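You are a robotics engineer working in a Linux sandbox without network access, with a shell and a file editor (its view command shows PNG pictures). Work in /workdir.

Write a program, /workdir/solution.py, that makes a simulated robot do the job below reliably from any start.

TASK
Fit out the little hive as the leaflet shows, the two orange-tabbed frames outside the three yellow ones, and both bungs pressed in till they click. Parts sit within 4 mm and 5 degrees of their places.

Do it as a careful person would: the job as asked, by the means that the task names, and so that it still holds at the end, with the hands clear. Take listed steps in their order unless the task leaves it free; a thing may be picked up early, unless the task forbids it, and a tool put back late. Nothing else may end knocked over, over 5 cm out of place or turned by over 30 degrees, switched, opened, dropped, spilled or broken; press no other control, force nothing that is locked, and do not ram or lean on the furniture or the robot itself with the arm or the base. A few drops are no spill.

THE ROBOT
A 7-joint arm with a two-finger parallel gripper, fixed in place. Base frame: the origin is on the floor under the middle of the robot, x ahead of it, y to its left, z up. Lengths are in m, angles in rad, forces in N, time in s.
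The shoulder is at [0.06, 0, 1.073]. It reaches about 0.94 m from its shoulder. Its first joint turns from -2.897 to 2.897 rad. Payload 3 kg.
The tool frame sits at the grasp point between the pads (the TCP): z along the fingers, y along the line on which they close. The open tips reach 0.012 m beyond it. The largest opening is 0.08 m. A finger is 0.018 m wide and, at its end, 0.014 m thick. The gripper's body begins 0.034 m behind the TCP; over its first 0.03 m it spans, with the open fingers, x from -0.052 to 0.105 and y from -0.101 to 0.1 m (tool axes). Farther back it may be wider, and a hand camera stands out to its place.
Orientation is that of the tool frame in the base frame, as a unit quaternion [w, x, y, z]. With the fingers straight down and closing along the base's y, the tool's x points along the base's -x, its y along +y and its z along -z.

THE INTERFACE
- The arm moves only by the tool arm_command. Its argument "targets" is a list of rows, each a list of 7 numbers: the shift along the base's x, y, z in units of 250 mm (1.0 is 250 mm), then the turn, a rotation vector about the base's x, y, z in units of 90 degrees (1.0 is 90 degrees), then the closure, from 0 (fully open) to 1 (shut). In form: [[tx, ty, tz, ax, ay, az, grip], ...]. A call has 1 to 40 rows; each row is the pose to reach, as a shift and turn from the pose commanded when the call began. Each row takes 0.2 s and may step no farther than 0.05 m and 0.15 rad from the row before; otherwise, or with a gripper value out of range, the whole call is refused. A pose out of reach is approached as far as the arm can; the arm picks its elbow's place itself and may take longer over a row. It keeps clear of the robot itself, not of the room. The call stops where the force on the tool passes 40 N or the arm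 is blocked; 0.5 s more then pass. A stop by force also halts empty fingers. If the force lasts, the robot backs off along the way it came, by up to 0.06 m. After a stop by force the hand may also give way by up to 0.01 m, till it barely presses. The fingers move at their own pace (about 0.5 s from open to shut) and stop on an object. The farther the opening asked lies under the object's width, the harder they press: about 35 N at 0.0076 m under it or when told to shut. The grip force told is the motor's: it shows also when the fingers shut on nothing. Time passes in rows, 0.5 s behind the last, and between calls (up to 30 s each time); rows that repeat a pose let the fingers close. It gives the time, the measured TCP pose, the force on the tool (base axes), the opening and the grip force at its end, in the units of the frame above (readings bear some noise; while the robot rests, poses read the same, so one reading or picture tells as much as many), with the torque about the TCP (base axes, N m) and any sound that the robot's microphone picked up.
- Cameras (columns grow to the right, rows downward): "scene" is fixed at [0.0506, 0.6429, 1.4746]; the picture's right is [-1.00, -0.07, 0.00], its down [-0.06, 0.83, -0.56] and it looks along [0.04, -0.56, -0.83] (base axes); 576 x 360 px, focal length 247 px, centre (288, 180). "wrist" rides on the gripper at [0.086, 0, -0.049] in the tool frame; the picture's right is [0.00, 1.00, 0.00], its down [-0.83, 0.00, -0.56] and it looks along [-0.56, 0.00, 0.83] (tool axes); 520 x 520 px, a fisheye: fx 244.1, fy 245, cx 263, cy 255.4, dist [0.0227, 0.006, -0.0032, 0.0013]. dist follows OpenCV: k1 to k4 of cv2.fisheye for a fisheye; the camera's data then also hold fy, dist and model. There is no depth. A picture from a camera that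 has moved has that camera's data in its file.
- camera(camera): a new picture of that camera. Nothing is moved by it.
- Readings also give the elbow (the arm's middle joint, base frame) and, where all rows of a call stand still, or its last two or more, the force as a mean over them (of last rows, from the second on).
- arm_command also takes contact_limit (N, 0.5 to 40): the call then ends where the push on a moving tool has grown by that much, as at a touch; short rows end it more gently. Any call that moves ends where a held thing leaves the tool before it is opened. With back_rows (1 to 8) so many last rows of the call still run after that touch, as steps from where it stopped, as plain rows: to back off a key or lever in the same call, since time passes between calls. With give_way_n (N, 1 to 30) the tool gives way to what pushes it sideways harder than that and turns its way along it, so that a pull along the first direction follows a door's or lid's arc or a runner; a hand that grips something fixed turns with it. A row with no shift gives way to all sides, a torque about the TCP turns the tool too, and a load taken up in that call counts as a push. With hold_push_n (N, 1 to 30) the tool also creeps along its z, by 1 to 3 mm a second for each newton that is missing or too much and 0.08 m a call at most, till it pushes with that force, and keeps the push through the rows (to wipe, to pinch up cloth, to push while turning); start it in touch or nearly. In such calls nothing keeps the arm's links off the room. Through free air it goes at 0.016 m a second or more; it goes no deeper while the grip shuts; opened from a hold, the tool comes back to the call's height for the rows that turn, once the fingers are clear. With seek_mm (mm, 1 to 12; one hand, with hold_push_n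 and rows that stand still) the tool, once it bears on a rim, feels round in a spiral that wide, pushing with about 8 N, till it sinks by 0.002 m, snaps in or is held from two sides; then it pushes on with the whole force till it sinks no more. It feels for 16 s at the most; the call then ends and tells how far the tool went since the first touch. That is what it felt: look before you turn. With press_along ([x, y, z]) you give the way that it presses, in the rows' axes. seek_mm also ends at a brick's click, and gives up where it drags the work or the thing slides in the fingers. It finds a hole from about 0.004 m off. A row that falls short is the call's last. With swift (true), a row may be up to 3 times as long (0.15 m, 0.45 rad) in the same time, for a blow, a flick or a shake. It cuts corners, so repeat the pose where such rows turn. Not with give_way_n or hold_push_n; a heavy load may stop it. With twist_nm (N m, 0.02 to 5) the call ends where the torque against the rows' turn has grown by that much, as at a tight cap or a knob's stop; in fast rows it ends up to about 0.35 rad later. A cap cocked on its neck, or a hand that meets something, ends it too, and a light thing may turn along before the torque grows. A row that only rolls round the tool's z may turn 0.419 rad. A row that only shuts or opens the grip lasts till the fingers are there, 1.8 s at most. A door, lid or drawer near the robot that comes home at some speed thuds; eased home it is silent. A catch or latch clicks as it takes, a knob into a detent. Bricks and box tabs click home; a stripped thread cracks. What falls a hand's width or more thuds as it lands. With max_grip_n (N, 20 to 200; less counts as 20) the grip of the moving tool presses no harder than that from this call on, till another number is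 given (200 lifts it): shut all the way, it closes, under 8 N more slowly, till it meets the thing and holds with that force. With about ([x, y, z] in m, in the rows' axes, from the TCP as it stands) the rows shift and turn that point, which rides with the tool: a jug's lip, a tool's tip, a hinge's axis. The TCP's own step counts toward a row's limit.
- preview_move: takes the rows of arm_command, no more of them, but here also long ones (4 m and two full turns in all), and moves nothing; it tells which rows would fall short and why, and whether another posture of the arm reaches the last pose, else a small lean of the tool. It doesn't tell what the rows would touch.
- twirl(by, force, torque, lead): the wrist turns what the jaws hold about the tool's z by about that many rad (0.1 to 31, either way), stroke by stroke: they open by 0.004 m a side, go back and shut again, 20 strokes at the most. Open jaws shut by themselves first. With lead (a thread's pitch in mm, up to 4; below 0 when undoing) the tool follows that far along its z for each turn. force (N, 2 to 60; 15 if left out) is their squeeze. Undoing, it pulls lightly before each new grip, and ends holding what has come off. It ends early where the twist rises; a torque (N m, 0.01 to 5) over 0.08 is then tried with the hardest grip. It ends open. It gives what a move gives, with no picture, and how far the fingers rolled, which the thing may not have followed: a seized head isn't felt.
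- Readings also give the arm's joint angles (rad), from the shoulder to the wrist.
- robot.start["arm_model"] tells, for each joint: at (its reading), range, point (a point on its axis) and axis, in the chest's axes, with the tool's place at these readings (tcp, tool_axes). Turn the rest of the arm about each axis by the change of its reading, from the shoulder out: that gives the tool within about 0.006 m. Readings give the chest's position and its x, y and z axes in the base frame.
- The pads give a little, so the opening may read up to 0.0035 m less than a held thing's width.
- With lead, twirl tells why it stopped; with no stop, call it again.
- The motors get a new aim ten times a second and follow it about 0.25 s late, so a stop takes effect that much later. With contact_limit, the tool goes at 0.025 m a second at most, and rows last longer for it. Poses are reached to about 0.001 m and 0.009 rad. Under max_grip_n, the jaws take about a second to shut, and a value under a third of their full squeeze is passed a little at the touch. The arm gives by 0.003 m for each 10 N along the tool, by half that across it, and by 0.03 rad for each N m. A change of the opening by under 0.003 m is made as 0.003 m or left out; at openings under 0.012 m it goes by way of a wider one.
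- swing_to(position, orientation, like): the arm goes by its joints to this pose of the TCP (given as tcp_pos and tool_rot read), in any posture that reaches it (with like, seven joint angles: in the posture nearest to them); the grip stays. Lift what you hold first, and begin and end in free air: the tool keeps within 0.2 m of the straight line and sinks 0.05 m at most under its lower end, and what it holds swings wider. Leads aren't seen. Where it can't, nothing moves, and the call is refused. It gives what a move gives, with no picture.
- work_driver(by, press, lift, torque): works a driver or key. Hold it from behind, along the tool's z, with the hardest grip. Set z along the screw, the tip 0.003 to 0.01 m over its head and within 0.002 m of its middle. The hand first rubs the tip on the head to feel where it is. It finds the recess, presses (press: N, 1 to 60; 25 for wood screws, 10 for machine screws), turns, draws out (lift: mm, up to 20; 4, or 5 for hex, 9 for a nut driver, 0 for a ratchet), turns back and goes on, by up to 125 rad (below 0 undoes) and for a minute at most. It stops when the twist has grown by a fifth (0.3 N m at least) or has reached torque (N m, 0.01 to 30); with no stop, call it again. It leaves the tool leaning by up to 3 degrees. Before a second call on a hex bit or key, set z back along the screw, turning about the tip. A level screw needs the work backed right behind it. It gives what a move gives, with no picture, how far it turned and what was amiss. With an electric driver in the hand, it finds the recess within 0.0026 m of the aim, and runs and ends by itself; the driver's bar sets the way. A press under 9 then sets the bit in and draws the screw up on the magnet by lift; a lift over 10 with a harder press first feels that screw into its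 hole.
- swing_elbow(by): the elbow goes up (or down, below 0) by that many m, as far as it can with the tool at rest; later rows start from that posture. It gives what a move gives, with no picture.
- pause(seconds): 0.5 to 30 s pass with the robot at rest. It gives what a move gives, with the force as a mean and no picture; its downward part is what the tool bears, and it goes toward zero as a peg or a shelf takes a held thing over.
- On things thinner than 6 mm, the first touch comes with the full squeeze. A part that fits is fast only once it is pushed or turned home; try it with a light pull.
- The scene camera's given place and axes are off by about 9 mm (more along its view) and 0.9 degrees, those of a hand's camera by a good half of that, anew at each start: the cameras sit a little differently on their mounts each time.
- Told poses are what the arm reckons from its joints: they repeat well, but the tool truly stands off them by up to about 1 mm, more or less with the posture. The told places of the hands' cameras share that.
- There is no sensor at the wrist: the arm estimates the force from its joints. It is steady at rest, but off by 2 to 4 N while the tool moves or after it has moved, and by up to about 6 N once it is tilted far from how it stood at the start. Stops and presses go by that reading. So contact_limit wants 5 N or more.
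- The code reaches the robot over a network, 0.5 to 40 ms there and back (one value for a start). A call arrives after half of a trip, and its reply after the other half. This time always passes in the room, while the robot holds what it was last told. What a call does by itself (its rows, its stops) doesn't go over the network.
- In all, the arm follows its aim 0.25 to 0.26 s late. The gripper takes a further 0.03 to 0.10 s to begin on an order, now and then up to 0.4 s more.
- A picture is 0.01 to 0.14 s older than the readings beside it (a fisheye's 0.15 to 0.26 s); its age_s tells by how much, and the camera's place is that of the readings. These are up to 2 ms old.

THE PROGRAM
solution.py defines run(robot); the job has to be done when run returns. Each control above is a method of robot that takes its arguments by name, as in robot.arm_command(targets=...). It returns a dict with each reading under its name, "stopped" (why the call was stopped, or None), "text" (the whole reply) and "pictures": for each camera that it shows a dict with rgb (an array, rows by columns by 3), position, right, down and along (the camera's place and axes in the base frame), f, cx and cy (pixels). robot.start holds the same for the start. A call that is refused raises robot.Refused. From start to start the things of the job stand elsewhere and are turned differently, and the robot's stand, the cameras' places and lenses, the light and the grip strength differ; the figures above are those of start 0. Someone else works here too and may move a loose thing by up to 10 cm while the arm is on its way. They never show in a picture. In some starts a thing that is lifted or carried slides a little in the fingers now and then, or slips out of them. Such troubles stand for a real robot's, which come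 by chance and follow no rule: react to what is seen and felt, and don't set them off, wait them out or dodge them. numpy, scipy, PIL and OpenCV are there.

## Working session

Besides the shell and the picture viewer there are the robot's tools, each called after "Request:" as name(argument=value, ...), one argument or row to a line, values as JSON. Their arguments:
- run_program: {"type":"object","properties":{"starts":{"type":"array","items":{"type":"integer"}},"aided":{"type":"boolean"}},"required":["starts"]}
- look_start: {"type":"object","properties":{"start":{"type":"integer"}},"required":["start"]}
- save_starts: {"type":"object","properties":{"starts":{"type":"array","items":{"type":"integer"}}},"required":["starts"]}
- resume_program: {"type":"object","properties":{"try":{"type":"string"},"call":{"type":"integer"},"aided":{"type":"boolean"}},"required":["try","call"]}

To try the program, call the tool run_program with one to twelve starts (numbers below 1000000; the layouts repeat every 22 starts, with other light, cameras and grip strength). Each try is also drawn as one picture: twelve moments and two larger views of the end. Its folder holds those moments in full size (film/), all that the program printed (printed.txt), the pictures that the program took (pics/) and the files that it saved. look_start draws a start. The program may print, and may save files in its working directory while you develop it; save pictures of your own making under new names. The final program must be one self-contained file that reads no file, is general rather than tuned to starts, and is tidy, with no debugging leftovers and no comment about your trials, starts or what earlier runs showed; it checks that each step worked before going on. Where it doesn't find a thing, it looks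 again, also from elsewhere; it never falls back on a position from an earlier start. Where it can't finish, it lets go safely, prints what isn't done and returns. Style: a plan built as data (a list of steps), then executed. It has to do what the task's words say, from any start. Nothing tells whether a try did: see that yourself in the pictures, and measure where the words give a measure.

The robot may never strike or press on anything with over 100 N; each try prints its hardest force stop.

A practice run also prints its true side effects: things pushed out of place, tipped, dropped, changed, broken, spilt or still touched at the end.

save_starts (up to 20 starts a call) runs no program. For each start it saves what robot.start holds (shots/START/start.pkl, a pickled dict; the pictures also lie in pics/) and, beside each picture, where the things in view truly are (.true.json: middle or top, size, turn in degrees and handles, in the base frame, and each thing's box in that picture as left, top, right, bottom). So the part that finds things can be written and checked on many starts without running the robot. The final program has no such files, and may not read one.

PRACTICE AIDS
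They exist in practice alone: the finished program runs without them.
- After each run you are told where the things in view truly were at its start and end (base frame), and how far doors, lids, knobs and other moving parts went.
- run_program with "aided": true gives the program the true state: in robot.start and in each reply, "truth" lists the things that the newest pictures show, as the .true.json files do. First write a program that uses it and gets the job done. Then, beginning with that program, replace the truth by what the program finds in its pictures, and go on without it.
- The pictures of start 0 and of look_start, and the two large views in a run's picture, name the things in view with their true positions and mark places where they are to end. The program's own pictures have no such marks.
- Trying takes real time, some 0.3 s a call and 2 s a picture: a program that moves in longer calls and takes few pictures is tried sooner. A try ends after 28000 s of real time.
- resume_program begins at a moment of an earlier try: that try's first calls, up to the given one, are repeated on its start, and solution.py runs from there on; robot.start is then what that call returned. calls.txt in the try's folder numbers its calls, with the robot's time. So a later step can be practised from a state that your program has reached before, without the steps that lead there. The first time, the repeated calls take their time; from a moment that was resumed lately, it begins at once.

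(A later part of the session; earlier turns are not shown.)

```bash
cd /workdir; cat src/c_vision.py src/d_search.py
```

```text
# ---------------------------------------------------------------- pictures

class View:
    """A picture of the hand camera, with the state of the hand when it was taken."""

    def __init__(self, picture, tool, opening, mount):
        self.rgb = np.asarray(picture["rgb"], np.uint8)
        self.image = cv2.GaussianBlur(self.rgb.astype(np.float32), (0, 0), 0.6)
        self.focal = np.array([picture["f"], picture["fy"]])
        self.centre = np.array([picture["cx"], picture["cy"]])
        self.bend = np.r_[picture["dist"][::-1], 1.0]
        self.told = shift(*picture["position"])
        axes = np.array([picture["right"], picture["down"], picture["along"]]).T
        self.told[:3, :3] = Rotation.from_matrix(axes).as_matrix()
        self.tool, self.opening = tool, opening
        self.load = []
        self.likeness = {}
        self.set_mount(mount)

    def imagined(self, tool):
        """What this view would be with the tool, and all that it holds, at another pose."""
        view, change = copy.copy(self), tool @ inv(self.tool)
        view.tool, view.pose, view.eye = tool, change @ self.pose, apply(change, self.eye)
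        view.load = [(shape, change @ pose) for shape, pose in self.load]
        return view

    def set_mount(self, mount):
        self.pose = self.told @ shift(*mount[3:]) @ turn(*mount[:3])
        self.eye = self.pose[:3, 3]

    def pixels(self, points):
        local = (points - self.eye) @ self.pose[:3, :3]
        off = np.hypot(local[..., 0], local[..., 1]) + 1e-12
        angle = np.arctan2(off, local[..., 2])
        return local[..., :2] * (angle * np.polyval(self.bend, angle ** 2) / off)[..., None] * self.focal + self.centre

    def rays(self, pixels):
        flat = (pixels - self.centre) / self.focal
        angle = bent = np.linalg.norm(flat, axis=-1, keepdims=True)
        for _ in range(6):
            angle = bent / np.polyval(self.bend, angle ** 2)
        return np.concatenate([unit(flat) * np.sin(angle), np.cos(angle)], -1) @ self.pose[:3, :3].T

    def on_level(self, pixels, height):
        rays = self.rays(pixels)
        return self.eye + rays * ((height - self.eye[2]) / np.minimum(rays[..., 2:], -1e-6))

    def shows(self, points, others=()):
        """Which points are in the picture and hidden neither by the hand, nor its load, nor the other things."""
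        pixels = self.pixels(points)
        size = np.array(self.rgb.shape[1::-1])
        seen = (np.abs(pixels - size / 2) < size / 2 - 6).all(1)
        seen &= np.linalg.norm((pixels - self.centre) / self.focal, axis=1) < 1.1
        _, *fingers = hand_parts(self.tool, self.opening)
        screens = [(*near, 1.5 * MM) for near in fingers + self.load] + [(*other, 0.5 * MM) for other in others]
        for shape, pose, grow in screens:
            back = inv(pose)
            seen[seen] = ~shape.hides(apply(back, self.eye), apply(back, points[seen]), grow)
        local, eye = apply(inv(self.tool), points), apply(inv(self.tool), self.eye)
        behind = local[:, 2] - eye[2] < (local[:, 0] - eye[0]) * (-32 * MM - eye[2]) / (20 * MM - eye[0])
        return seen & ~behind

    def sample(self, pixels, image=None):
        pixels = pixels.astype(np.float32)
        return cv2.remap(self.image if image is None else image, pixels[..., 0], pixels[..., 1],
                         cv2.INTER_LINEAR, borderMode=cv2.BORDER_REPLICATE)


def visible_edges(shape, pose, view, others=()):
    """Indices of the shape's edge points that should show as edges in the view."""
    index = np.flatnonzero(shape.shows_edges(apply(inv(pose), view.eye)))
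    return index[view.shows(apply(pose, shape.edge[index]), others)]


class Edges:
    """What a view shows across each visible edge point of a thing, up to `reach` pixels to either side."""
    STEP = 0.5

    def __init__(self, shape, pose, view, others, reach):
        self.index = visible_edges(shape, pose, view, others)
        self.view, self.reach = view, reach
        self.points = apply(pose, shape.edge[self.index])
        pixels = view.pixels(self.points)
        slope = np.stack([view.pixels(self.points + 0.1 * MM * e) - pixels for e in np.eye(3)], -1) / (0.1 * MM)
        along = np.einsum("nij,nj->ni", slope, shape.tangent[self.index] @ pose[:3, :3].T)
        self.length, along = np.linalg.norm(along, axis=1) * MM, unit(along)
        across = along[:, ::-1] * (1, -1)
        self.rate = np.einsum("ni,nij->nj", across, slope)
        self.offsets = np.arange(-reach, reach + 0.1, self.STEP)
        self.strength = self.peak = self.place = np.zeros((len(pixels), len(self.offsets)))
        if not len(pixels):
            return
        wider = np.arange(-reach - 1.5, reach + 1.6, self.STEP)
        line = pixels[:, None] + wider[:, None] * across[:, None]
        colour = sum(view.sample(line + k * along[:, None]) for k in (-1.2, 0, 1.2)) / 3
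        step = np.linalg.norm(colour[:, 4:] - colour[:, :-4], axis=2)
        before, here, after = step[:, :-2], step[:, 1:-1], step[:, 2:]
        faint = 7 + 0.09 * colour[:, 3:-3].mean(2)
        self.strength = here ** 2 / (here ** 2 + faint ** 2)
        self.peak = self.strength * ((here >= before) & (here > after))
        nudge = (after - before) / np.maximum(4 * here - 2 * before - 2 * after, 1e-3)
        self.place = self.offsets + self.STEP * np.clip(nudge, -0.5, 0.5)

    def jacobian(self, frame):
        """Pixels across the edge for each small turn and shift of the thing in this frame."""
        return np.c_[np.cross(self.points - frame[:3, 3], self.rate) @ frame[:3, :3], self.rate @ frame[:3, :3]]

    def match(self, expected, width):
        """For each point, the picture's edge nearest to the expected offset, and a weight for it."""
        weights = self.peak * np.exp(-0.5 * ((self.place - expected[:, None]) / width) ** 2)
        best = np.arange(len(weights)), weights.argmax(1)
        return self.place[best], weights[best]

    def votes(self, expected, width):
        """For each column of expected offsets, how well the picture's edges agree with it."""
        near = np.exp(-0.5 * ((self.offsets[:, None] - self.offsets) / width) ** 2)
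        merit = np.minimum(self.peak ** 2 @ near, np.max(self.peak ** 2, axis=1, keepdims=True))
        merit[:, [0, -1]] = merit.mean(1, keepdims=True)
        bins = np.clip((expected + self.reach) / self.STEP + 0.5, 0, len(self.offsets) - 1).astype(int)
        return np.take_along_axis(merit, bins, 1).sum(0)


def settle(edges, jacobians, start, widths):
    """Robust least squares on matched edges; the unknowns are scaled to a spread of one."""
    answer = np.zeros(len(start))
    for width in widths:
        normal, right = np.eye(len(start)) * 2.0, -2.0 * start
        for seen, jacobian in zip(edges, jacobians):
            offset, weight = seen.match(jacobian @ answer, width)
            normal += jacobian.T * weight @ jacobian
            right += jacobian.T * weight @ offset
        answer = np.linalg.solve(normal, right)
    return answer


def fit(shape, pose, views, frame, spread, others=(), rounds=3):
    """Move the pose till the shape's edges lie on the views' edges.

    `spread` tells how far off it may be, as turns about and shifts along the frame's axes.
    Returns the pose and the share of its visible edges that are there.
    """
    spread = np.asarray(spread, float)
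    scale = np.diag(spread)[:, spread > 0]
    total = np.zeros(scale.shape[1])
    random = np.random.default_rng(1)

    def moved(by):
        step = scale @ by
        return frame @ shift(*step[3:]) @ turn(*step[:3]) @ inv(frame) @ pose

    for search in (1.0, 0.3, 0, 0)[-rounds - 1:]:
        nearest = min(np.linalg.norm(view.eye - apply(pose, shape.middle)) for view in views)
        sway = np.linalg.norm(spread[3:]) + np.linalg.norm(spread[:3]) * shape.radius
        reach = int(np.clip(1.3 * search * sway * 245 / nearest, 4, 30))
        edges = [Edges(shape, moved(total), view, others, reach) for view in views]
        edges = [seen for seen in edges if len(seen.index)]
        if sum(len(seen.index) for seen in edges) < 12:
            return pose, 0.0
        jacobians = [seen.jacobian(frame) @ scale for seen in edges]
        if search:
            best = np.zeros(len(total))
            for size in search * np.array([1, 0.4, 0.15]):
                tries = best + size * np.r_[[0 * best], random.uniform(-1.6, 1.6, (700, len(best)))]
                width = max(0.9, 0.22 * reach * size / search)
                votes = sum(seen.votes(j @ tries.T, width) for seen, j in zip(edges, jacobians))
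                best = tries[np.argmax(votes * np.exp(-0.02 * ((total + tries) ** 2).sum(1)))]
            total = total + best
        else:
            step = settle(edges, jacobians, total, (1.5, 1.2, 1.0, 0.8, 0.8))
            total = total + step
    found = np.concatenate([seen.match(j @ step, 1.0)[1] for seen, j in zip(edges, jacobians)])
    return moved(total), found.mean()


def fit_standing(shape, pose, views, others=(), astray=8 * MM, askew=5 * DEG):
    """The fit of a thing that rests on something level."""
    return fit(shape, pose, views, shift(*apply(pose, shape.middle)), (0, 0, askew, astray, astray, 0), others)


def fit_freely(kind, pose, views, others, size):
    """The fit of a thing that may be tilted in any way.  A round one is given the roll that makes its x level."""
    spread = size * np.array([6 * DEG, 6 * DEG, 6 * DEG * (not kind.round), 4 * MM, 4 * MM, 4 * MM])
    pose, share = fit(kind.shape, pose, views, pose @ shift(*kind.shape.middle), spread, others)
    return pose @ turn(z=-np.arctan2(pose[2, 0], pose[2, 1]) * kind.round), share


def lengthwise(shape, pose, view):
    """How far a long thing lies off this pose along its x.  Its ends tell, so edges count by their length in the picture."""
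    found = []
    for x in np.arange(-6, 7) * 12 * MM:
        fitted = fit(shape, pose @ shift(x), [view], pose @ shift(x) @ shift(*shape.middle),
                     (DEG, DEG, 2 * DEG, 6 * MM, 6 * MM, 1.5 * MM))[0]
        edges, away = Edges(shape, fitted, view, (), 3), abs((inv(pose) @ fitted)[0, 3])
        support = (edges.match(np.zeros(len(edges.index)), 1.5)[1] - 0.35) @ edges.length
        found.append((support - 15 * (away > 9 * MM), away))
    log("   lengthwise", np.array(found)[:, 0].round(), max(found)[1] / MM) #DEV
    return max(found)[1]


def best_views(shape, pose, views, others, count=4):
    """The views that show most of the placed shape."""
    middle = apply(pose, shape.middle)
    return sorted(views, key=lambda v: -len(visible_edges(shape, pose, v, others)) / np.linalg.norm(v.eye - middle))[:count]


def mount_from_features(views):
    """How the camera sits on the hand, from spots that show in more than one view."""
    sift, matcher = cv2.SIFT_create(1200, contrastThreshold=0.012), cv2.BFMatcher()
    spots = []
    for view in views:
        keys, codes = sift.detectAndCompute(cv2.cvtColor(view.rgb, cv2.COLOR_RGB2GRAY), None)
        rays = view.rays(np.array([key.pt for key in keys]) - 0.25)
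        clear = view.shows(view.eye + 0.3 * rays)
        spots.append((rays[clear] @ view.pose[:3, :3], codes[clear]))
    pairs = []
    for i, j in itertools.combinations(range(len(views)), 2):
        if 0.03 < np.linalg.norm(views[i].eye - views[j].eye) < 0.4:
            pairs += [(i, j, *spots[i][0][a.queryIdx], *spots[j][0][a.trainIdx])
                      for a, b in matcher.knnMatch(spots[i][1], spots[j][1], k=2) if a.distance < 0.7 * b.distance]
    pairs = np.array(pairs).reshape(-1, 8)
    told = np.array([view.told for view in views])

    def misfit(mount, some):
        poses = told @ shift(*mount[3:]) @ turn(*mount[:3])
        one, two = poses[some[:, 0].astype(int)], poses[some[:, 1].astype(int)]
        a = np.einsum("nij,nj->ni", one[:, :3, :3], some[:, 2:5])
        b = np.einsum("nij,nj->ni", two[:, :3, :3], some[:, 5:8])
        base = unit(one[:, :3, 3] - two[:, :3, 3])
        across = np.cross(base, a), np.cross(base, b)
        return 245 * (across[0] * b).sum(1) / np.sqrt((across[0] ** 2 + across[1] ** 2).sum(1))

    mount = np.zeros(6)
    for width in (5, 2, 1, 0.5):
        good = pairs[np.abs(misfit(mount, pairs)) < 4 * width]
        mount = least_squares(lambda m: np.r_[misfit(m, good), m / 0.02], mount,
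                              loss="cauchy", f_scale=width, x_scale=0.01).x
    return mount


def mount_from_edges(views, mount, standing):
    """Refine the mount together with the table's height and the poses of things that stand on it.

    `standing` is a list of (shape, pose).  Returns the mount and the new poses.
    """
    poses = [pose for _, pose in standing]
    mount_spread = np.array([0.005] * 3 + [2 * MM] * 3)
    spread = np.array([0, 0, 0.02, 2 * MM, 2 * MM, 2 * MM])
    for widths in ((2.5, 2, 1.5), (1.2, 1, 0.8, 0.8)):
        edges, jacobians = [], []
        for k, (shape, _) in enumerate(standing):
            others = [(standing[n][0], poses[n]) for n in range(len(poses)) if n != k]
            for view in views:
                seen = Edges(shape, poses[k], view, others, 5)
                own = seen.jacobian(shift(*poses[k][:3, 3])) * spread
                jacobian = np.zeros((len(own), 7 + 3 * len(poses)))
                jacobian[:, :6] = -seen.jacobian(view.pose) * mount_spread
                jacobian[:, [7 + 3 * k, 8 + 3 * k, 9 + 3 * k, 6]] = own[:, 2:]
                edges.append(seen)
                jacobians.append(jacobian)
        step = settle(edges, jacobians, np.zeros(7 + 3 * len(poses)), widths)
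        mount = mount + step[:6] * mount_spread
        for view in views:
            view.set_mount(mount)
        for k, pose in enumerate(poses):
            yaw, x, y, z = step[[7 + 3 * k, 8 + 3 * k, 9 + 3 * k, 6]] * spread[2:]
            poses[k] = shift(*(pose[:3, 3] + (x, y, z))) @ turn(z=yaw) @ shift(*-pose[:3, 3]) @ pose
    return mount, poses


# ---------------------------------------------------------------- finding things

# log(red/green), log(blue/green) and log(green), each against the table's; then how much they vary.
TINTS = {
    "table": (0.01, 0.0, -0.05, 0.038, 0.038, 0.4),
    "blue": (-0.35, 0.28, 0.3, 0.09, 0.08, 0.45),
    "green": (-0.4, -0.2, -0.6, 0.14, 0.14, 0.7),
    "red": (0.76, 0.06, -0.4, 0.17, 0.08, 0.45),
    "orange": (0.53, -0.29, -0.15, 0.12, 0.1, 0.45),
    "comb": (0.45, -0.47, -0.4, 0.11, 0.11, 0.65),
    "yellow": (0.01, -0.54, 0.55, 0.06, 0.13, 0.38),
    "sheet": (0.04, -0.43, 0.3, 0.065, 0.1, 0.7),
    "gold": (0.19, -0.46, 0.15, 0.1, 0.13, 0.5),
    "cork": (0.14, -0.22, 0.3, 0.065, 0.06, 0.45),
    "pine": (0.03, -0.125, 0.72, 0.06, 0.06, 0.22),
    "wood": (0.09, -0.16, 0.15, 0.07, 0.07, 0.6),
    "slate": (-0.085, 0.1, 0.43, 0.04, 0.05, 0.25),
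    "grey": (-0.07, 0.07, 0.3, 0.055, 0.07, 0.5),
    "white": (-0.11, 0.12, 0.9, 0.05, 0.07, 0.25),
    "dark": (-0.16, 0.055, -0.6, 0.06, 0.06, 0.5),
    "stripes": (0.0, 0.0, 0.0, 0.03, 0.03, 0.3),
< truncated lines 291-310 >
...ikeness[colour]


def colour_share(shape, pose, views, table_rgb, others=(), only=None):
    """How much of the thing's visible surface has the colour that it should have."""
    values = []
    for view in views:
        eye = apply(inv(pose), view.eye)
        sight = unit(eye - shape.face)
        index = np.flatnonzero(((sight * shape.normal).sum(1) > 0.3) & np.isin(shape.face_colour, only or list(TINTS)))
        index = index[::1 + len(index) // 400]
        index = index[view.shows(apply(pose, shape.face[index]), others)]
        index = index[~shape.hides(eye, shape.face[index] + 0.5 * MM * sight[index])]
        for colour in set(shape.face_colour[index]):
            pixels = view.pixels(apply(pose, shape.face[index[shape.face_colour[index] == colour]]))
            values += list(view.sample(pixels[None], likeness(view, colour, table_rgb))[0])
    return np.sum(values) / (len(values) + 3)


def stencil(shape, rest, colours):
    """Points of the resting thing that show from above, and points beside it: (place, colour, weight)."""
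    random = np.random.default_rng(2)
    above = apply(inv(rest), np.array([0, 0, 50.0]))
    top = np.flatnonzero((shape.normal @ rest[2, :3] > 0.6) & np.isin(shape.face_colour, colours))
    top = top[~shape.hides(above, shape.face[top] + 0.5 * MM * rest[2, :3])]
    marks = []
    for colour in set(shape.face_colour[top]):
        points = apply(rest, shape.face[top[shape.face_colour[top] == colour]])
        inside = points[random.permutation(len(points))[:60]]
        angles = random.uniform(0, 2 * np.pi, 1500)
        beside = points[random.integers(len(points), size=1500)] + 12 * MM * np.c_[np.cos(angles), np.sin(angles), 0 * angles]
        beside = beside[cKDTree(points[:, :2]).query(beside[:, :2])[0] > 7 * MM][:60]
        marks += [(p, colour, 1 / len(inside)) for p in inside] + [(p, colour, -0.7 / len(beside)) for p in beside]
    count = len(set(shape.face_colour[top]))
    return [(p, colour, weight / count) for p, colour, weight in marks]


def likely_poses(kind, rests, views, table, table_rgb, area, others, count):
    """The resting poses within the area (low and high corner) that the colours speak for most."""
    cell, layer = 4 * MM, 7 * MM
    rim = int(kind.shape.radius / cell) + 6
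    xs, ys = (np.arange(low - rim * cell, high + rim * cell, cell) for low, high in zip(*area))
    floor = np.stack(np.meshgrid(xs, ys, [0.0], indexing="ij"), -1).reshape(-1, 3)
    maps = {}

    def votes(colour, level):
        if (colour, level) not in maps:
            points = floor + (0, 0, table + level * layer)
            total, weight = np.zeros(len(points)), np.full(len(points), 0.3)
            for view in views:
                near = np.minimum((0.35 / np.linalg.norm(points - view.eye, axis=1)) ** 2, 2) * view.shows(points, others)
                pixels = view.pixels(points).reshape(len(xs), len(ys), 2)
                total += near * view.sample(pixels, likeness(view, colour, table_rgb)).ravel()
                weight += near
            maps[colour, level] = (total / weight).reshape(len(xs), len(ys)).astype(np.float32)
        return maps[colour, level]

    peaks = []
    for rest in rests:
        marks = stencil(kind.shape, rest, kind.colours)
        round_ = kind.round and abs(rest[2, 2]) > 0.99
        for yaw in [0.0] if round_ else np.arange(0, 2 * np.pi, min(12 * DEG, 7 * MM / kind.shape.radius)):
            score = np.zeros((len(xs) - 2 * rim, len(ys) - 2 * rim), np.float32)
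            places = apply(turn(z=yaw), np.array([mark[0] for mark in marks]))
            for (x, y, z), (_, colour, weight) in zip(places, marks):
                i, j = rim + round(x / cell), rim + round(y / cell)
                score += np.float32(weight) * votes(colour, round(z / layer))[i:i + len(score), j:j + score.shape[1]]
            best = (score >= cv2.dilate(score, np.ones((7, 7)))) & (score > 0.12)
            peaks += [(score[i, j], shift(xs[i + rim], ys[j + rim], table) @ turn(z=yaw) @ rest)
                      for i, j in np.argwhere(best)]
    poses = []
    for _, pose in sorted(peaks, key=lambda peak: -peak[0])[:400]:
        if len(poses) < count and not any(kind.same(pose, other, 15 * MM, 20 * DEG) for other in poses):
            poses.append(pose)
    return poses


class Clues:
    """The colours and edges in a view that the known things don't account for."""
    BLURS = (5.0, 3.0, 1.5)

    def __init__(self, view, colours, known, table, table_rgb):
        self.view = view
        size = view.rgb.shape[1::-1]
        rays = view.rays(np.dstack(np.meshgrid(*[np.arange(0.5, n, 2) for n in size])))
        ends = (view.eye + rays * np.minimum((view.eye[2] - table) / np.maximum(-rays[..., 2:], 1e-3), 1)).reshape(-1, 3)
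        expected = np.full(len(ends), "table", object)
        for shape, pose in known:
            share, piece = shape.first_hit(apply(inv(pose), view.eye), apply(inv(pose), ends))
            ends = view.eye + share[:, None] * (ends - view.eye)
            expected[share < 1] = shape.colours[piece[share < 1]]

        def picture(values):
            return cv2.resize(np.float32(values).reshape(rays.shape[:2]), size, interpolation=cv2.INTER_NEAREST)

        def density(colour):
            return (1 + strangeness(view, colour, table_rgb) / 8) ** -5.5 / np.prod(TINTS[colour][3:]) / 1000

        self.depth = picture(np.linalg.norm(ends - view.eye, axis=1) * view.shows(ends))
        usual = 0.004 + np.max([density(colour) * cv2.dilate(picture(expected == colour), np.ones((3, 3)))
                                for colour in set(expected) & set(TINTS)], 0)
        own = np.array([0.005 + density(colour) for colour in colours], np.float32)
        self.evidence = (own - usual) / (own + usual)
        self.grain = self._grain(known)

    def _grain(self, known):
        """The edges as complex numbers, whose angle is twice the edge's: one picture for each blur."""
        image = self.view.image
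        slope = cv2.Sobel(image, -1, 0, 1, scale=0.25) - 1j * cv2.Sobel(image, -1, 1, 0, scale=0.25)
        grain = (slope ** 2).sum(2) / ((np.abs(slope) ** 2).sum(2) + (7 + 0.09 * image.mean(2)) ** 2)
        explained = np.zeros(grain.shape, np.uint8)
        for shape, pose in known:
            index = visible_edges(shape, pose, self.view)
            for along in (-MM, 0, MM):
                row, column, shown = self.spots(apply(pose, shape.edge[index] + along * shape.tangent[index]))
                explained[row[shown], column[shown]] = 1
        grain[(cv2.dilate(explained, np.ones((3, 3))) > 0) | (self.depth == 0)] = 0
        blurred = [blur * gaussian_filter(grain, blur) for blur in self.BLURS]
        return [field / np.maximum(np.abs(field), 1) for field in blurred]

    def spots(self, points):
        """The row and column of each point, and whether it shows at all."""
        column, row = np.moveaxis(np.clip(self.view.pixels(points) + 0.5, 0, len(self.depth) - 1).astype(int), -1, 0)
        return row, column, np.linalg.norm(points - self.view.eye, axis=-1) < self.depth[row, column] + 4 * MM

    def colour(self, points, colours):
        """For points with these colours (by number): the evidence from -1 to 1, and whether they show at all."""
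        row, column, shown = self.spots(points)
        return self.evidence[colours, row, column] * shown, shown

    def edge(self, points, ahead, sharpness):
        """For edge points, each with a point a little ahead on its edge: the evidence from -1 to 1."""
        row, column, shown = self.spots(points)
        along = (self.view.pixels(ahead) - self.view.pixels(points)) @ (1, 1j) + 1e-9
        return (self.grain[sharpness][row, column] * along.conj() / along).real * shown


class Hunt:
    """The search for a thing that may lie in any way, within a box (low and high corner)."""
    CELL = 4 * MM
    # What colours and edges count for a pose, and what overlap and hovering (per m) count against it.
    COLOUR, EDGE, OVERLAP, HOVER = 2.0, 3.0, 1.5, 10.0

    def __init__(self, kind, views, known, table, table_rgb, bounds):
        self.kind, self.shape, self.bounds = kind, kind.shape, bounds
        self.random = np.random.default_rng(3)
        self.colours = sorted(set(self.shape.face_colour) & set(TINTS))
        self.clues = [Clues(view, self.colours, known, table, table_rgb) for view in views]
        self.ways = unit(self.random.normal(size=(250, 3)))
        self.exposed = np.array([np.maximum(self.shape.normal @ way, 0)
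                                 * ~self.shape.hides(self.shape.middle + 0.3 * way, self.shape.face + 0.5 * MM * way)
                                 for way in self.ways])
        self.outlined = np.array([self.shape.shows_edges(self.shape.middle + 0.3 * way) for way in self.ways])
        axes = [np.arange(low, high, self.CELL, np.float32) for low, high in bounds.T]
        self.cells = np.stack(np.meshgrid(*axes, indexing="ij", copy=False), -1)
        self.solid = self.cells[..., 2] < table - 2 * MM
        for shape, pose in known:
            corners = apply(pose, shape.corners)
            i, j, k = (slice(*np.searchsorted(axis, (span.min(), span.max()))) for axis, span in zip(axes, corners.T))
            for cells, solid in zip(self.cells[i, j, k], self.solid[i, j, k]):
                solid |= shape.distance(apply(inv(pose), cells)) < -1.5 * MM
        self.air = distance_transform_cdt(~self.solid) * self.CELL

    def marks(self, count):
        """Some of the thing's face points, a fair number of each colour, with colours and weights; and some edge points."""
        faces = [np.flatnonzero(self.shape.face_colour == colour) for colour in self.colours]
        shares = np.sqrt([len(face) for face in faces])
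        picked = [self.random.permutation(face)[:int(count * share / shares.sum()) + 1] for face, share in zip(faces, shares)]
        sizes = [len(some) for some in picked]
        return (np.concatenate(picked), np.repeat(range(len(faces)), sizes), np.repeat(shares / shares.sum() / sizes, sizes),
                self.random.permutation(len(self.shape.edge))[:count])

    def score(self, poses, marks, sharpness=2):
        """How much the clues speak for each pose, less what of the thing would be inside others or in the air."""
        index, colours, weights, rim = marks
        points, edge = apply_each(poses, self.shape.face[index]), apply_each(poses, self.shape.edge[rim])
        ahead = apply_each(poses, self.shape.edge[rim] + MM * self.shape.tangent[rim])
        total = 0
        for clues in self.clues:
            eye = np.einsum("nij,ni->nj", poses[:, :3, :3], clues.view.eye - poses[:, :3, 3]) - self.shape.middle
            way = (eye @ self.ways.T).argmax(1)
            total += self.COLOUR * (self.exposed[:, index][way] * clues.colour(points, colours)[0]) @ weights
            total += self.EDGE * (self.outlined[:, rim][way] * clues.edge(edge, ahead, sharpness)).mean(1)
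        inside = self.solid[self.cell(points)] @ weights
        afloat = self.air[self.cell(edge)].min(1)
        return total / len(self.clues) - self.OVERLAP * inside - self.HOVER * np.maximum(afloat - 10 * MM, 0)

    def cell(self, points):
        cells = np.clip((points - self.bounds[0]) / self.CELL + 0.5, 0, np.array(self.solid.shape) - 1)
        return tuple(np.moveaxis(cells.astype(int), -1, 0))

    def agreement(self, spots):
        """For each colour and spot, how much the views agree that the colour is there."""
        seen = [clues.colour(spots, np.arange(len(self.colours))[:, None]) for clues in self.clues]
        return sum(evidence for evidence, _ in seen) / (0.7 + sum(shown for _, shown in seen))

    def guesses(self, count):
        """Poses that put some point of the thing where its colour shows in all views."""
        spots = self.cells[::2, ::2][~self.solid[::2, ::2]]
        merit = np.hstack([self.agreement(some) for some in np.array_split(spots, 12)]).clip(0) ** 6 + 1e-12
        poses = np.tile(np.eye(4), (count, 1, 1))
        poses[:, :3, :3] = Rotation.random(count, random_state=self.random).as_matrix()
        index, colours, *_ = self.marks(300)
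        anchors = self.random.integers(len(index), size=count)
        for colour, row in enumerate(merit):
            some = colours[anchors] == colour
            poses[some, :3, 3] = (self.random.choice(spots, some.sum(), p=row / row.sum())
                                  - np.einsum("nij,nj->ni", poses[some, :3, :3], self.shape.face[index[anchors[some]]]))
        return poses

    def varied(self, poses, count, size):
        """For each pose: itself, some that are turned over, and others at random around it."""
        steps = np.tile(np.eye(4), (len(poses), count, 1, 1))
        scale = size * self.random.uniform(0.2, 1, (len(poses), count, 1))
        turns = self.random.normal(0, 20 * DEG, (len(poses), count, 3)) * scale
        turns[:, 1:4] = np.eye(3) * self.random.choice([np.pi, np.pi / 2, -np.pi / 2], (len(poses), 3, 1))
        steps[..., :3, :3] = Rotation.from_rotvec(turns.reshape(-1, 3)).as_matrix().reshape(-1, count, 3, 3)
        steps[..., :3, 3] = (self.random.normal(0, 0.2 * self.shape.radius, turns.shape) * scale
                             + self.shape.middle - steps[..., :3, :3] @ self.shape.middle)
        steps[:, 0] = np.eye(4)
        return poses[:, None] @ steps

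    def best(self, count):
        """The likeliest poses, unlike each other."""
        poses = self.guesses(12000)
        marks = self.marks(50)
        scores = np.concatenate([self.score(some, marks, 0) for some in np.split(poses, 4)])
        for keep, size, marks, sharpness in ((240, 1, 70, 0), (120, 0.7, 90, 0), (60, 0.4, 130, 1), (30, 0.25, 200, 1),
                                             (count, 0.12, 300, 2)):
            poses, marks = self.unlike(poses[np.argsort(-scores)], keep), self.marks(marks)
            for _ in range(3):
                tries = self.varied(poses, 14 + 480 // keep, size)
                table = self.score(tries.reshape(-1, 4, 4), marks, sharpness).reshape(len(poses), -1)
                poses, scores = tries[np.arange(len(poses)), table.argmax(1)], table.max(1)
        return list(poses)

    def unlike(self, poses, count):
        """The first so many poses, leaving out those that are much like an earlier one."""
        poses = poses[:4 * count]
        middles = poses[:, :3, :3] @ self.shape.middle + poses[:, :3, 3]
        alike = np.linalg.norm(middles[:, None] - middles, axis=2) < 0.2 * self.shape.radius
        for axis in [2] if self.kind.round else [2, 0]:
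            cosines = poses[:, :3, axis] @ poses[:, :3, axis].T
            alike &= (cosines if axis == 2 or len(self.kind.twins) == 1 else np.abs(cosines)) > np.cos(14 * DEG)
        kept = []
        for k in range(len(poses)):
            if len(kept) < count and not alike[k, kept].any():
                kept.append(k)
        return poses[kept]
```

```bash
cd /workdir; sed -n 18,45p src/d_search.py; cat src/e_arm.py
```

```text
    "grey": (-0.07, 0.07, 0.3, 0.055, 0.07, 0.5),
    "white": (-0.11, 0.12, 0.9, 0.05, 0.07, 0.25),
    "dark": (-0.16, 0.055, -0.6, 0.06, 0.06, 0.5),
    "stripes": (0.0, 0.0, 0.0, 0.03, 0.03, 0.3),
}


def strangeness(view, colour, table_rgb):
    """For each pixel, how far its tint is from that material's: the square of the distance, in spreads."""
    if colour == "stripes":
        light = np.log(view.image.mean(2) + 8)
        ripple = np.clip(400 * np.abs(light - cv2.GaussianBlur(light, (0, 0), 2)), 0, 100)
        return np.float32((100 - cv2.medianBlur(np.uint8(ripple), 11)) / 15) ** 2
    logs = np.log((view.image / table_rgb + 0.05) / 1.05)
    tint = np.dstack([logs[..., 0] - logs[..., 1], logs[..., 2] - logs[..., 1], logs[..., 1]])
    return (((tint - TINTS[colour][:3]) / TINTS[colour][3:]) ** 2).sum(2).astype(np.float32)


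def likeness(view, colour, table_rgb):
    """For each pixel, how much it looks like that material: 0 to 1."""
    if colour not in view.likeness:
        own, table = (strangeness(view, c, table_rgb) for c in (colour, "table"))
        view.likeness[colour] = np.clip(0.5 + (table - own) / 4, 0, 1) / (1 + (own / 7) ** 3)
    return view.likeness[colour]


def colour_share(shape, pose, views, table_rgb, others=(), only=None):
    """How much of the thing's visible surface has the colour that it should have."""
# ---------------------------------------------------------------- the arm

DOWN = turn(y=np.pi)


class Trouble(Exception):
    """Something did not go as meant; the message says what."""


def raised(pose, by):
    return shift(z=by) @ pose


def lean_and_yaw(tool):
    """The tool's orientation as a turn about the vertical, followed by a lean (a rotation vector)."""
    axis = np.cross((0, 0, -1), tool[:3, 2])
    lean = unit(axis) * np.arctan2(np.linalg.norm(axis), -tool[2, 2])
    return lean, heading(turn(*-lean) @ tool @ DOWN)


class Reach:
    """The arm's geometry: tells which poses of the tool it reaches with room to spare."""

    def __init__(self, start):
        model, chest = start["arm_model"], np.array(start["chest position"])
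        self.zero = np.array(model["at"])
        self.points, self.axes = np.array(model["point"]) + chest, unit(np.array(model["axis"]))
        self.tcp = np.array(model["tcp"]) + chest
        self.turned = Rotation.from_matrix(np.array(model["tool_axes"]).T).as_matrix()
        self.low, self.high = (np.array(model["range"]) + (0.12, -0.12)).T
        self.low[3] = 0.68
        self.shoulder = self.points[0]

    def radius(self, points):
        return np.linalg.norm((points - self.shoulder)[..., :2], axis=-1)

    def azimuth(self, points):
        return np.arctan2(points[..., 1] - self.shoulder[1], points[..., 0] - self.shoulder[0])

    def _forward(self, joints):
        turned, moved = np.eye(3)[None], np.zeros((1, 3))
        points, axes = np.zeros((2, len(joints), 7, 3))
        for i, (point, axis, angle) in enumerate(zip(self.points, self.axes, (joints - self.zero).T)):
            points[:, i], axes[:, i] = turned @ point + moved, turned @ axis
            turned = turned @ Rotation.from_rotvec(angle[:, None] * axis).as_matrix()
            moved = points[:, i] - turned @ point
        return turned @ self.tcp + moved, turned @ self.turned, points, axes

    def wrists(self, joints):
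        return self._forward(joints)[2][:, 5]

    def solve(self, tools):
        """Joint angles for each pose, with the elbow up, and whether they reach it."""
        tools = np.array(tools).reshape(-1, 4, 4)
        joints = np.tile([0, 0.5, 0, 1.7, 0, 0.9, 0], (len(tools), 1))
        joints[:, 0] = self.azimuth(tools[:, :3, 3] - 0.2 * tools[:, :3, 2])
        joints[:, 6] = joints[:, 0] - [lean_and_yaw(tool)[1] for tool in tools]
        for step in range(24):
            tcp, turned, points, axes = self._forward(joints)
            twist = Rotation.from_matrix(tools[:, :3, :3] @ turned.transpose(0, 2, 1)).as_rotvec()
            miss = np.c_[tools[:, :3, 3] - tcp, 0.3 * twist]
            jacobian = np.concatenate([np.cross(axes, tcp[:, None] - points), 0.3 * axes], 2)
            square = jacobian.transpose(0, 2, 1) @ jacobian + 2e-4 * np.eye(6)
            change = (jacobian @ np.linalg.solve(square, miss[..., None]))[..., 0]
            joints += change / np.maximum(1, np.abs(change).max(1, keepdims=True) / 0.4)
            joints[:, 2] *= 0.8 if step < 14 else 1
            joints[:, :6] = np.clip(joints[:, :6], self.low[:6], self.high[:6])
        middle = (self.low[6] + self.high[6]) / 2
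        joints[:, 6] = middle + wrap(joints[:, 6] - middle)
        return joints, (np.abs(miss).max(1) < 0.7 * MM) & (np.abs(joints[:, 6] - middle) < self.high[6] - middle)


class Arm:
    """Moves the tool through poses of the base frame."""

    def __init__(self, robot):
        self.robot, self.reach = robot, Reach(robot.start)
        self.asked, self.clicked = 0.08, False
        self._note(robot.start)

    def _note(self, reply):
        self.reply = reply
        w, *xyz = reply["tool_rot"]
        self.tool = shift(*reply["tcp_pos"])
        self.tool[:3, :3] = Rotation.from_quat([*xyz, w]).as_matrix()
        self.opening, self.joints = reply["gripper_width"], np.array(reply["joint angles"])
        self.clicked |= any(line.startswith("heard") and ("snap" in line or "click" in line)
                            for line in reply.get("text", "").splitlines())

    def run(self, poses, **options):
        """Go through the poses, one each row.  False if something stopped the arm."""
        for first in range(0, len(poses), 40):
            start = poses[first - 1] if first else self.tool
            rows = [[*((pose - start)[:3, 3] / 0.25), *(rotvec(pose @ inv(start)) / (np.pi / 2)), 1 - self.asked / 0.08]
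                    for pose in poses[first:first + 40]]
            try:
                self._note(self.robot.arm_command(targets=np.round(rows, 5).tolist(), **options))
            except self.robot.Refused as refusal:
                raise Trouble(f"a move was refused: {refusal}") from refusal
            if self.reply["stopped"] or "heard" in self.reply["text"]: log("   stop:", self.reply["stopped"], [l for l in self.reply["text"].splitlines() if "heard" in l], self.reply["force"], self.reply["wrist_torque"]) #DEV
            if self.reply["stopped"]:
                return False
        return True

    def line(self, start, goal, step, spin=None):
        """Poses on the way to the goal, eased at both ends."""
        (lean_a, yaw_a), (lean_b, yaw_b) = lean_and_yaw(start), lean_and_yaw(goal)
        spin = wrap(yaw_b - yaw_a) if spin is None else spin + wrap(yaw_b - yaw_a - spin)
        way = (goal - start)[:3, 3]
        angle = abs(spin) + np.linalg.norm(lean_b - lean_a)
        count = int(1.25 * max(np.linalg.norm(way) / step, angle / min(0.14, 4.5 * step))) + 1
        speeds = np.clip(np.minimum(np.arange(count) + 1, count - np.arange(count)) / (0.2 * count + 1), 0, 1)
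        return [shift(*(start[:3, 3] + t * way)) @ turn(*(lean_a + t * (lean_b - lean_a))) @ turn(z=yaw_a + t * spin) @ DOWN
                for t in np.cumsum(speeds) / speeds.sum()]

    def spin_to(self, goal):
        """How far the tool turns about the vertical on its way to the goal, given the wrist's range."""
        swing = self.reach.azimuth(goal[:3, 3]) - self.reach.azimuth(self.tool[:3, 3])
        return swing - (self.reach.solve([goal])[0][0, 6] - self.joints[6])

    def move(self, goal, step=0.03, rest=0):
        return self.run(self.line(self.tool, goal, step) + [goal] * rest)

    def travel(self, goal, level, load, step):
        """Up, across and down to the goal.  On the way across, the load (points of the tool's frame) is above the level."""
        spin = self.spin_to(goal)
        hang = max(-(load @ pose[2, :3]).min() for pose in [self.tool, *self.line(self.tool, goal, 0.1, spin)])
        up, over = (raised(pose, max(0, level + hang - pose[2, 3])) for pose in (self.tool, goal))
        return self.run(self.line(self.tool, up, step) + self.line(up, over, step, spin)
                        + self.line(over, goal, step) + [goal] * 2)

    def swing(self, goal):
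        """Go by the joints, into the posture that Reach plans with, if the robot will."""
        *xyz, w = Rotation.from_matrix(goal[:3, :3]).as_quat().tolist()
        try:
            self._note(self.robot.swing_to(position=goal[:3, 3].tolist(), orientation=[w, *xyz],
                                           like=self.reach.solve([goal])[0][0].tolist()))
        except self.robot.Refused as refusal:
            print(f"No swing: {refusal}")

    def settle(self, goal):
        """Go to a pose close by, exactly."""
        for _ in range(2):
            distance, angle = apart(self.tool, goal)
            if distance < 0.3 * MM and angle < 0.2 * DEG:
                break
            if not self.move(goal, 0.01, rest=1):
                return False
        return True

    def feel(self, goal, limit=7.0, step=4 * MM):
        """Go straight to the goal, but stop at a touch.  Returns the distance left."""
        start, way = self.tool, (goal - self.tool)[:3, 3]
        count = int(np.linalg.norm(way) / step) + 1
        twist = rotvec(goal @ inv(start))
        self.run([shift(*(start[:3, 3] + t * way)) @ turn(*(t * twist)) @ shift(*-start[:3, 3]) @ start
                  for t in np.arange(1, count + 1) / count], contact_limit=limit)
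        return max(0.0, (goal - self.tool)[:3, 3] @ unit(way))

    def lower(self, goal, gently):
        """Feel down to a goal below, the last stretch slowly.  Returns the height left."""
        above = raised(goal, gently)
        if self.tool[2, 3] < above[2, 3] + 5 * MM or self.feel(above, 8.0, 4.5 * MM) < 2 * MM:
            self.feel(goal, 7.0, 2 * MM)
        return self.tool[2, 3] - goal[2, 3]

    def press(self):
        """Push straight down till it clicks."""
        for force in (27.0, 33.0):
            if not self.clicked:
                short = self.feel(raised(self.tool, -24 * MM), force, 1.5 * MM)
                if not self.reply["stopped"]:
                    self.run([raised(self.tool, short)])

    def set_opening(self, opening):
        self.asked = min(opening, 0.08)
        self.run([self.tool] * 4)
```

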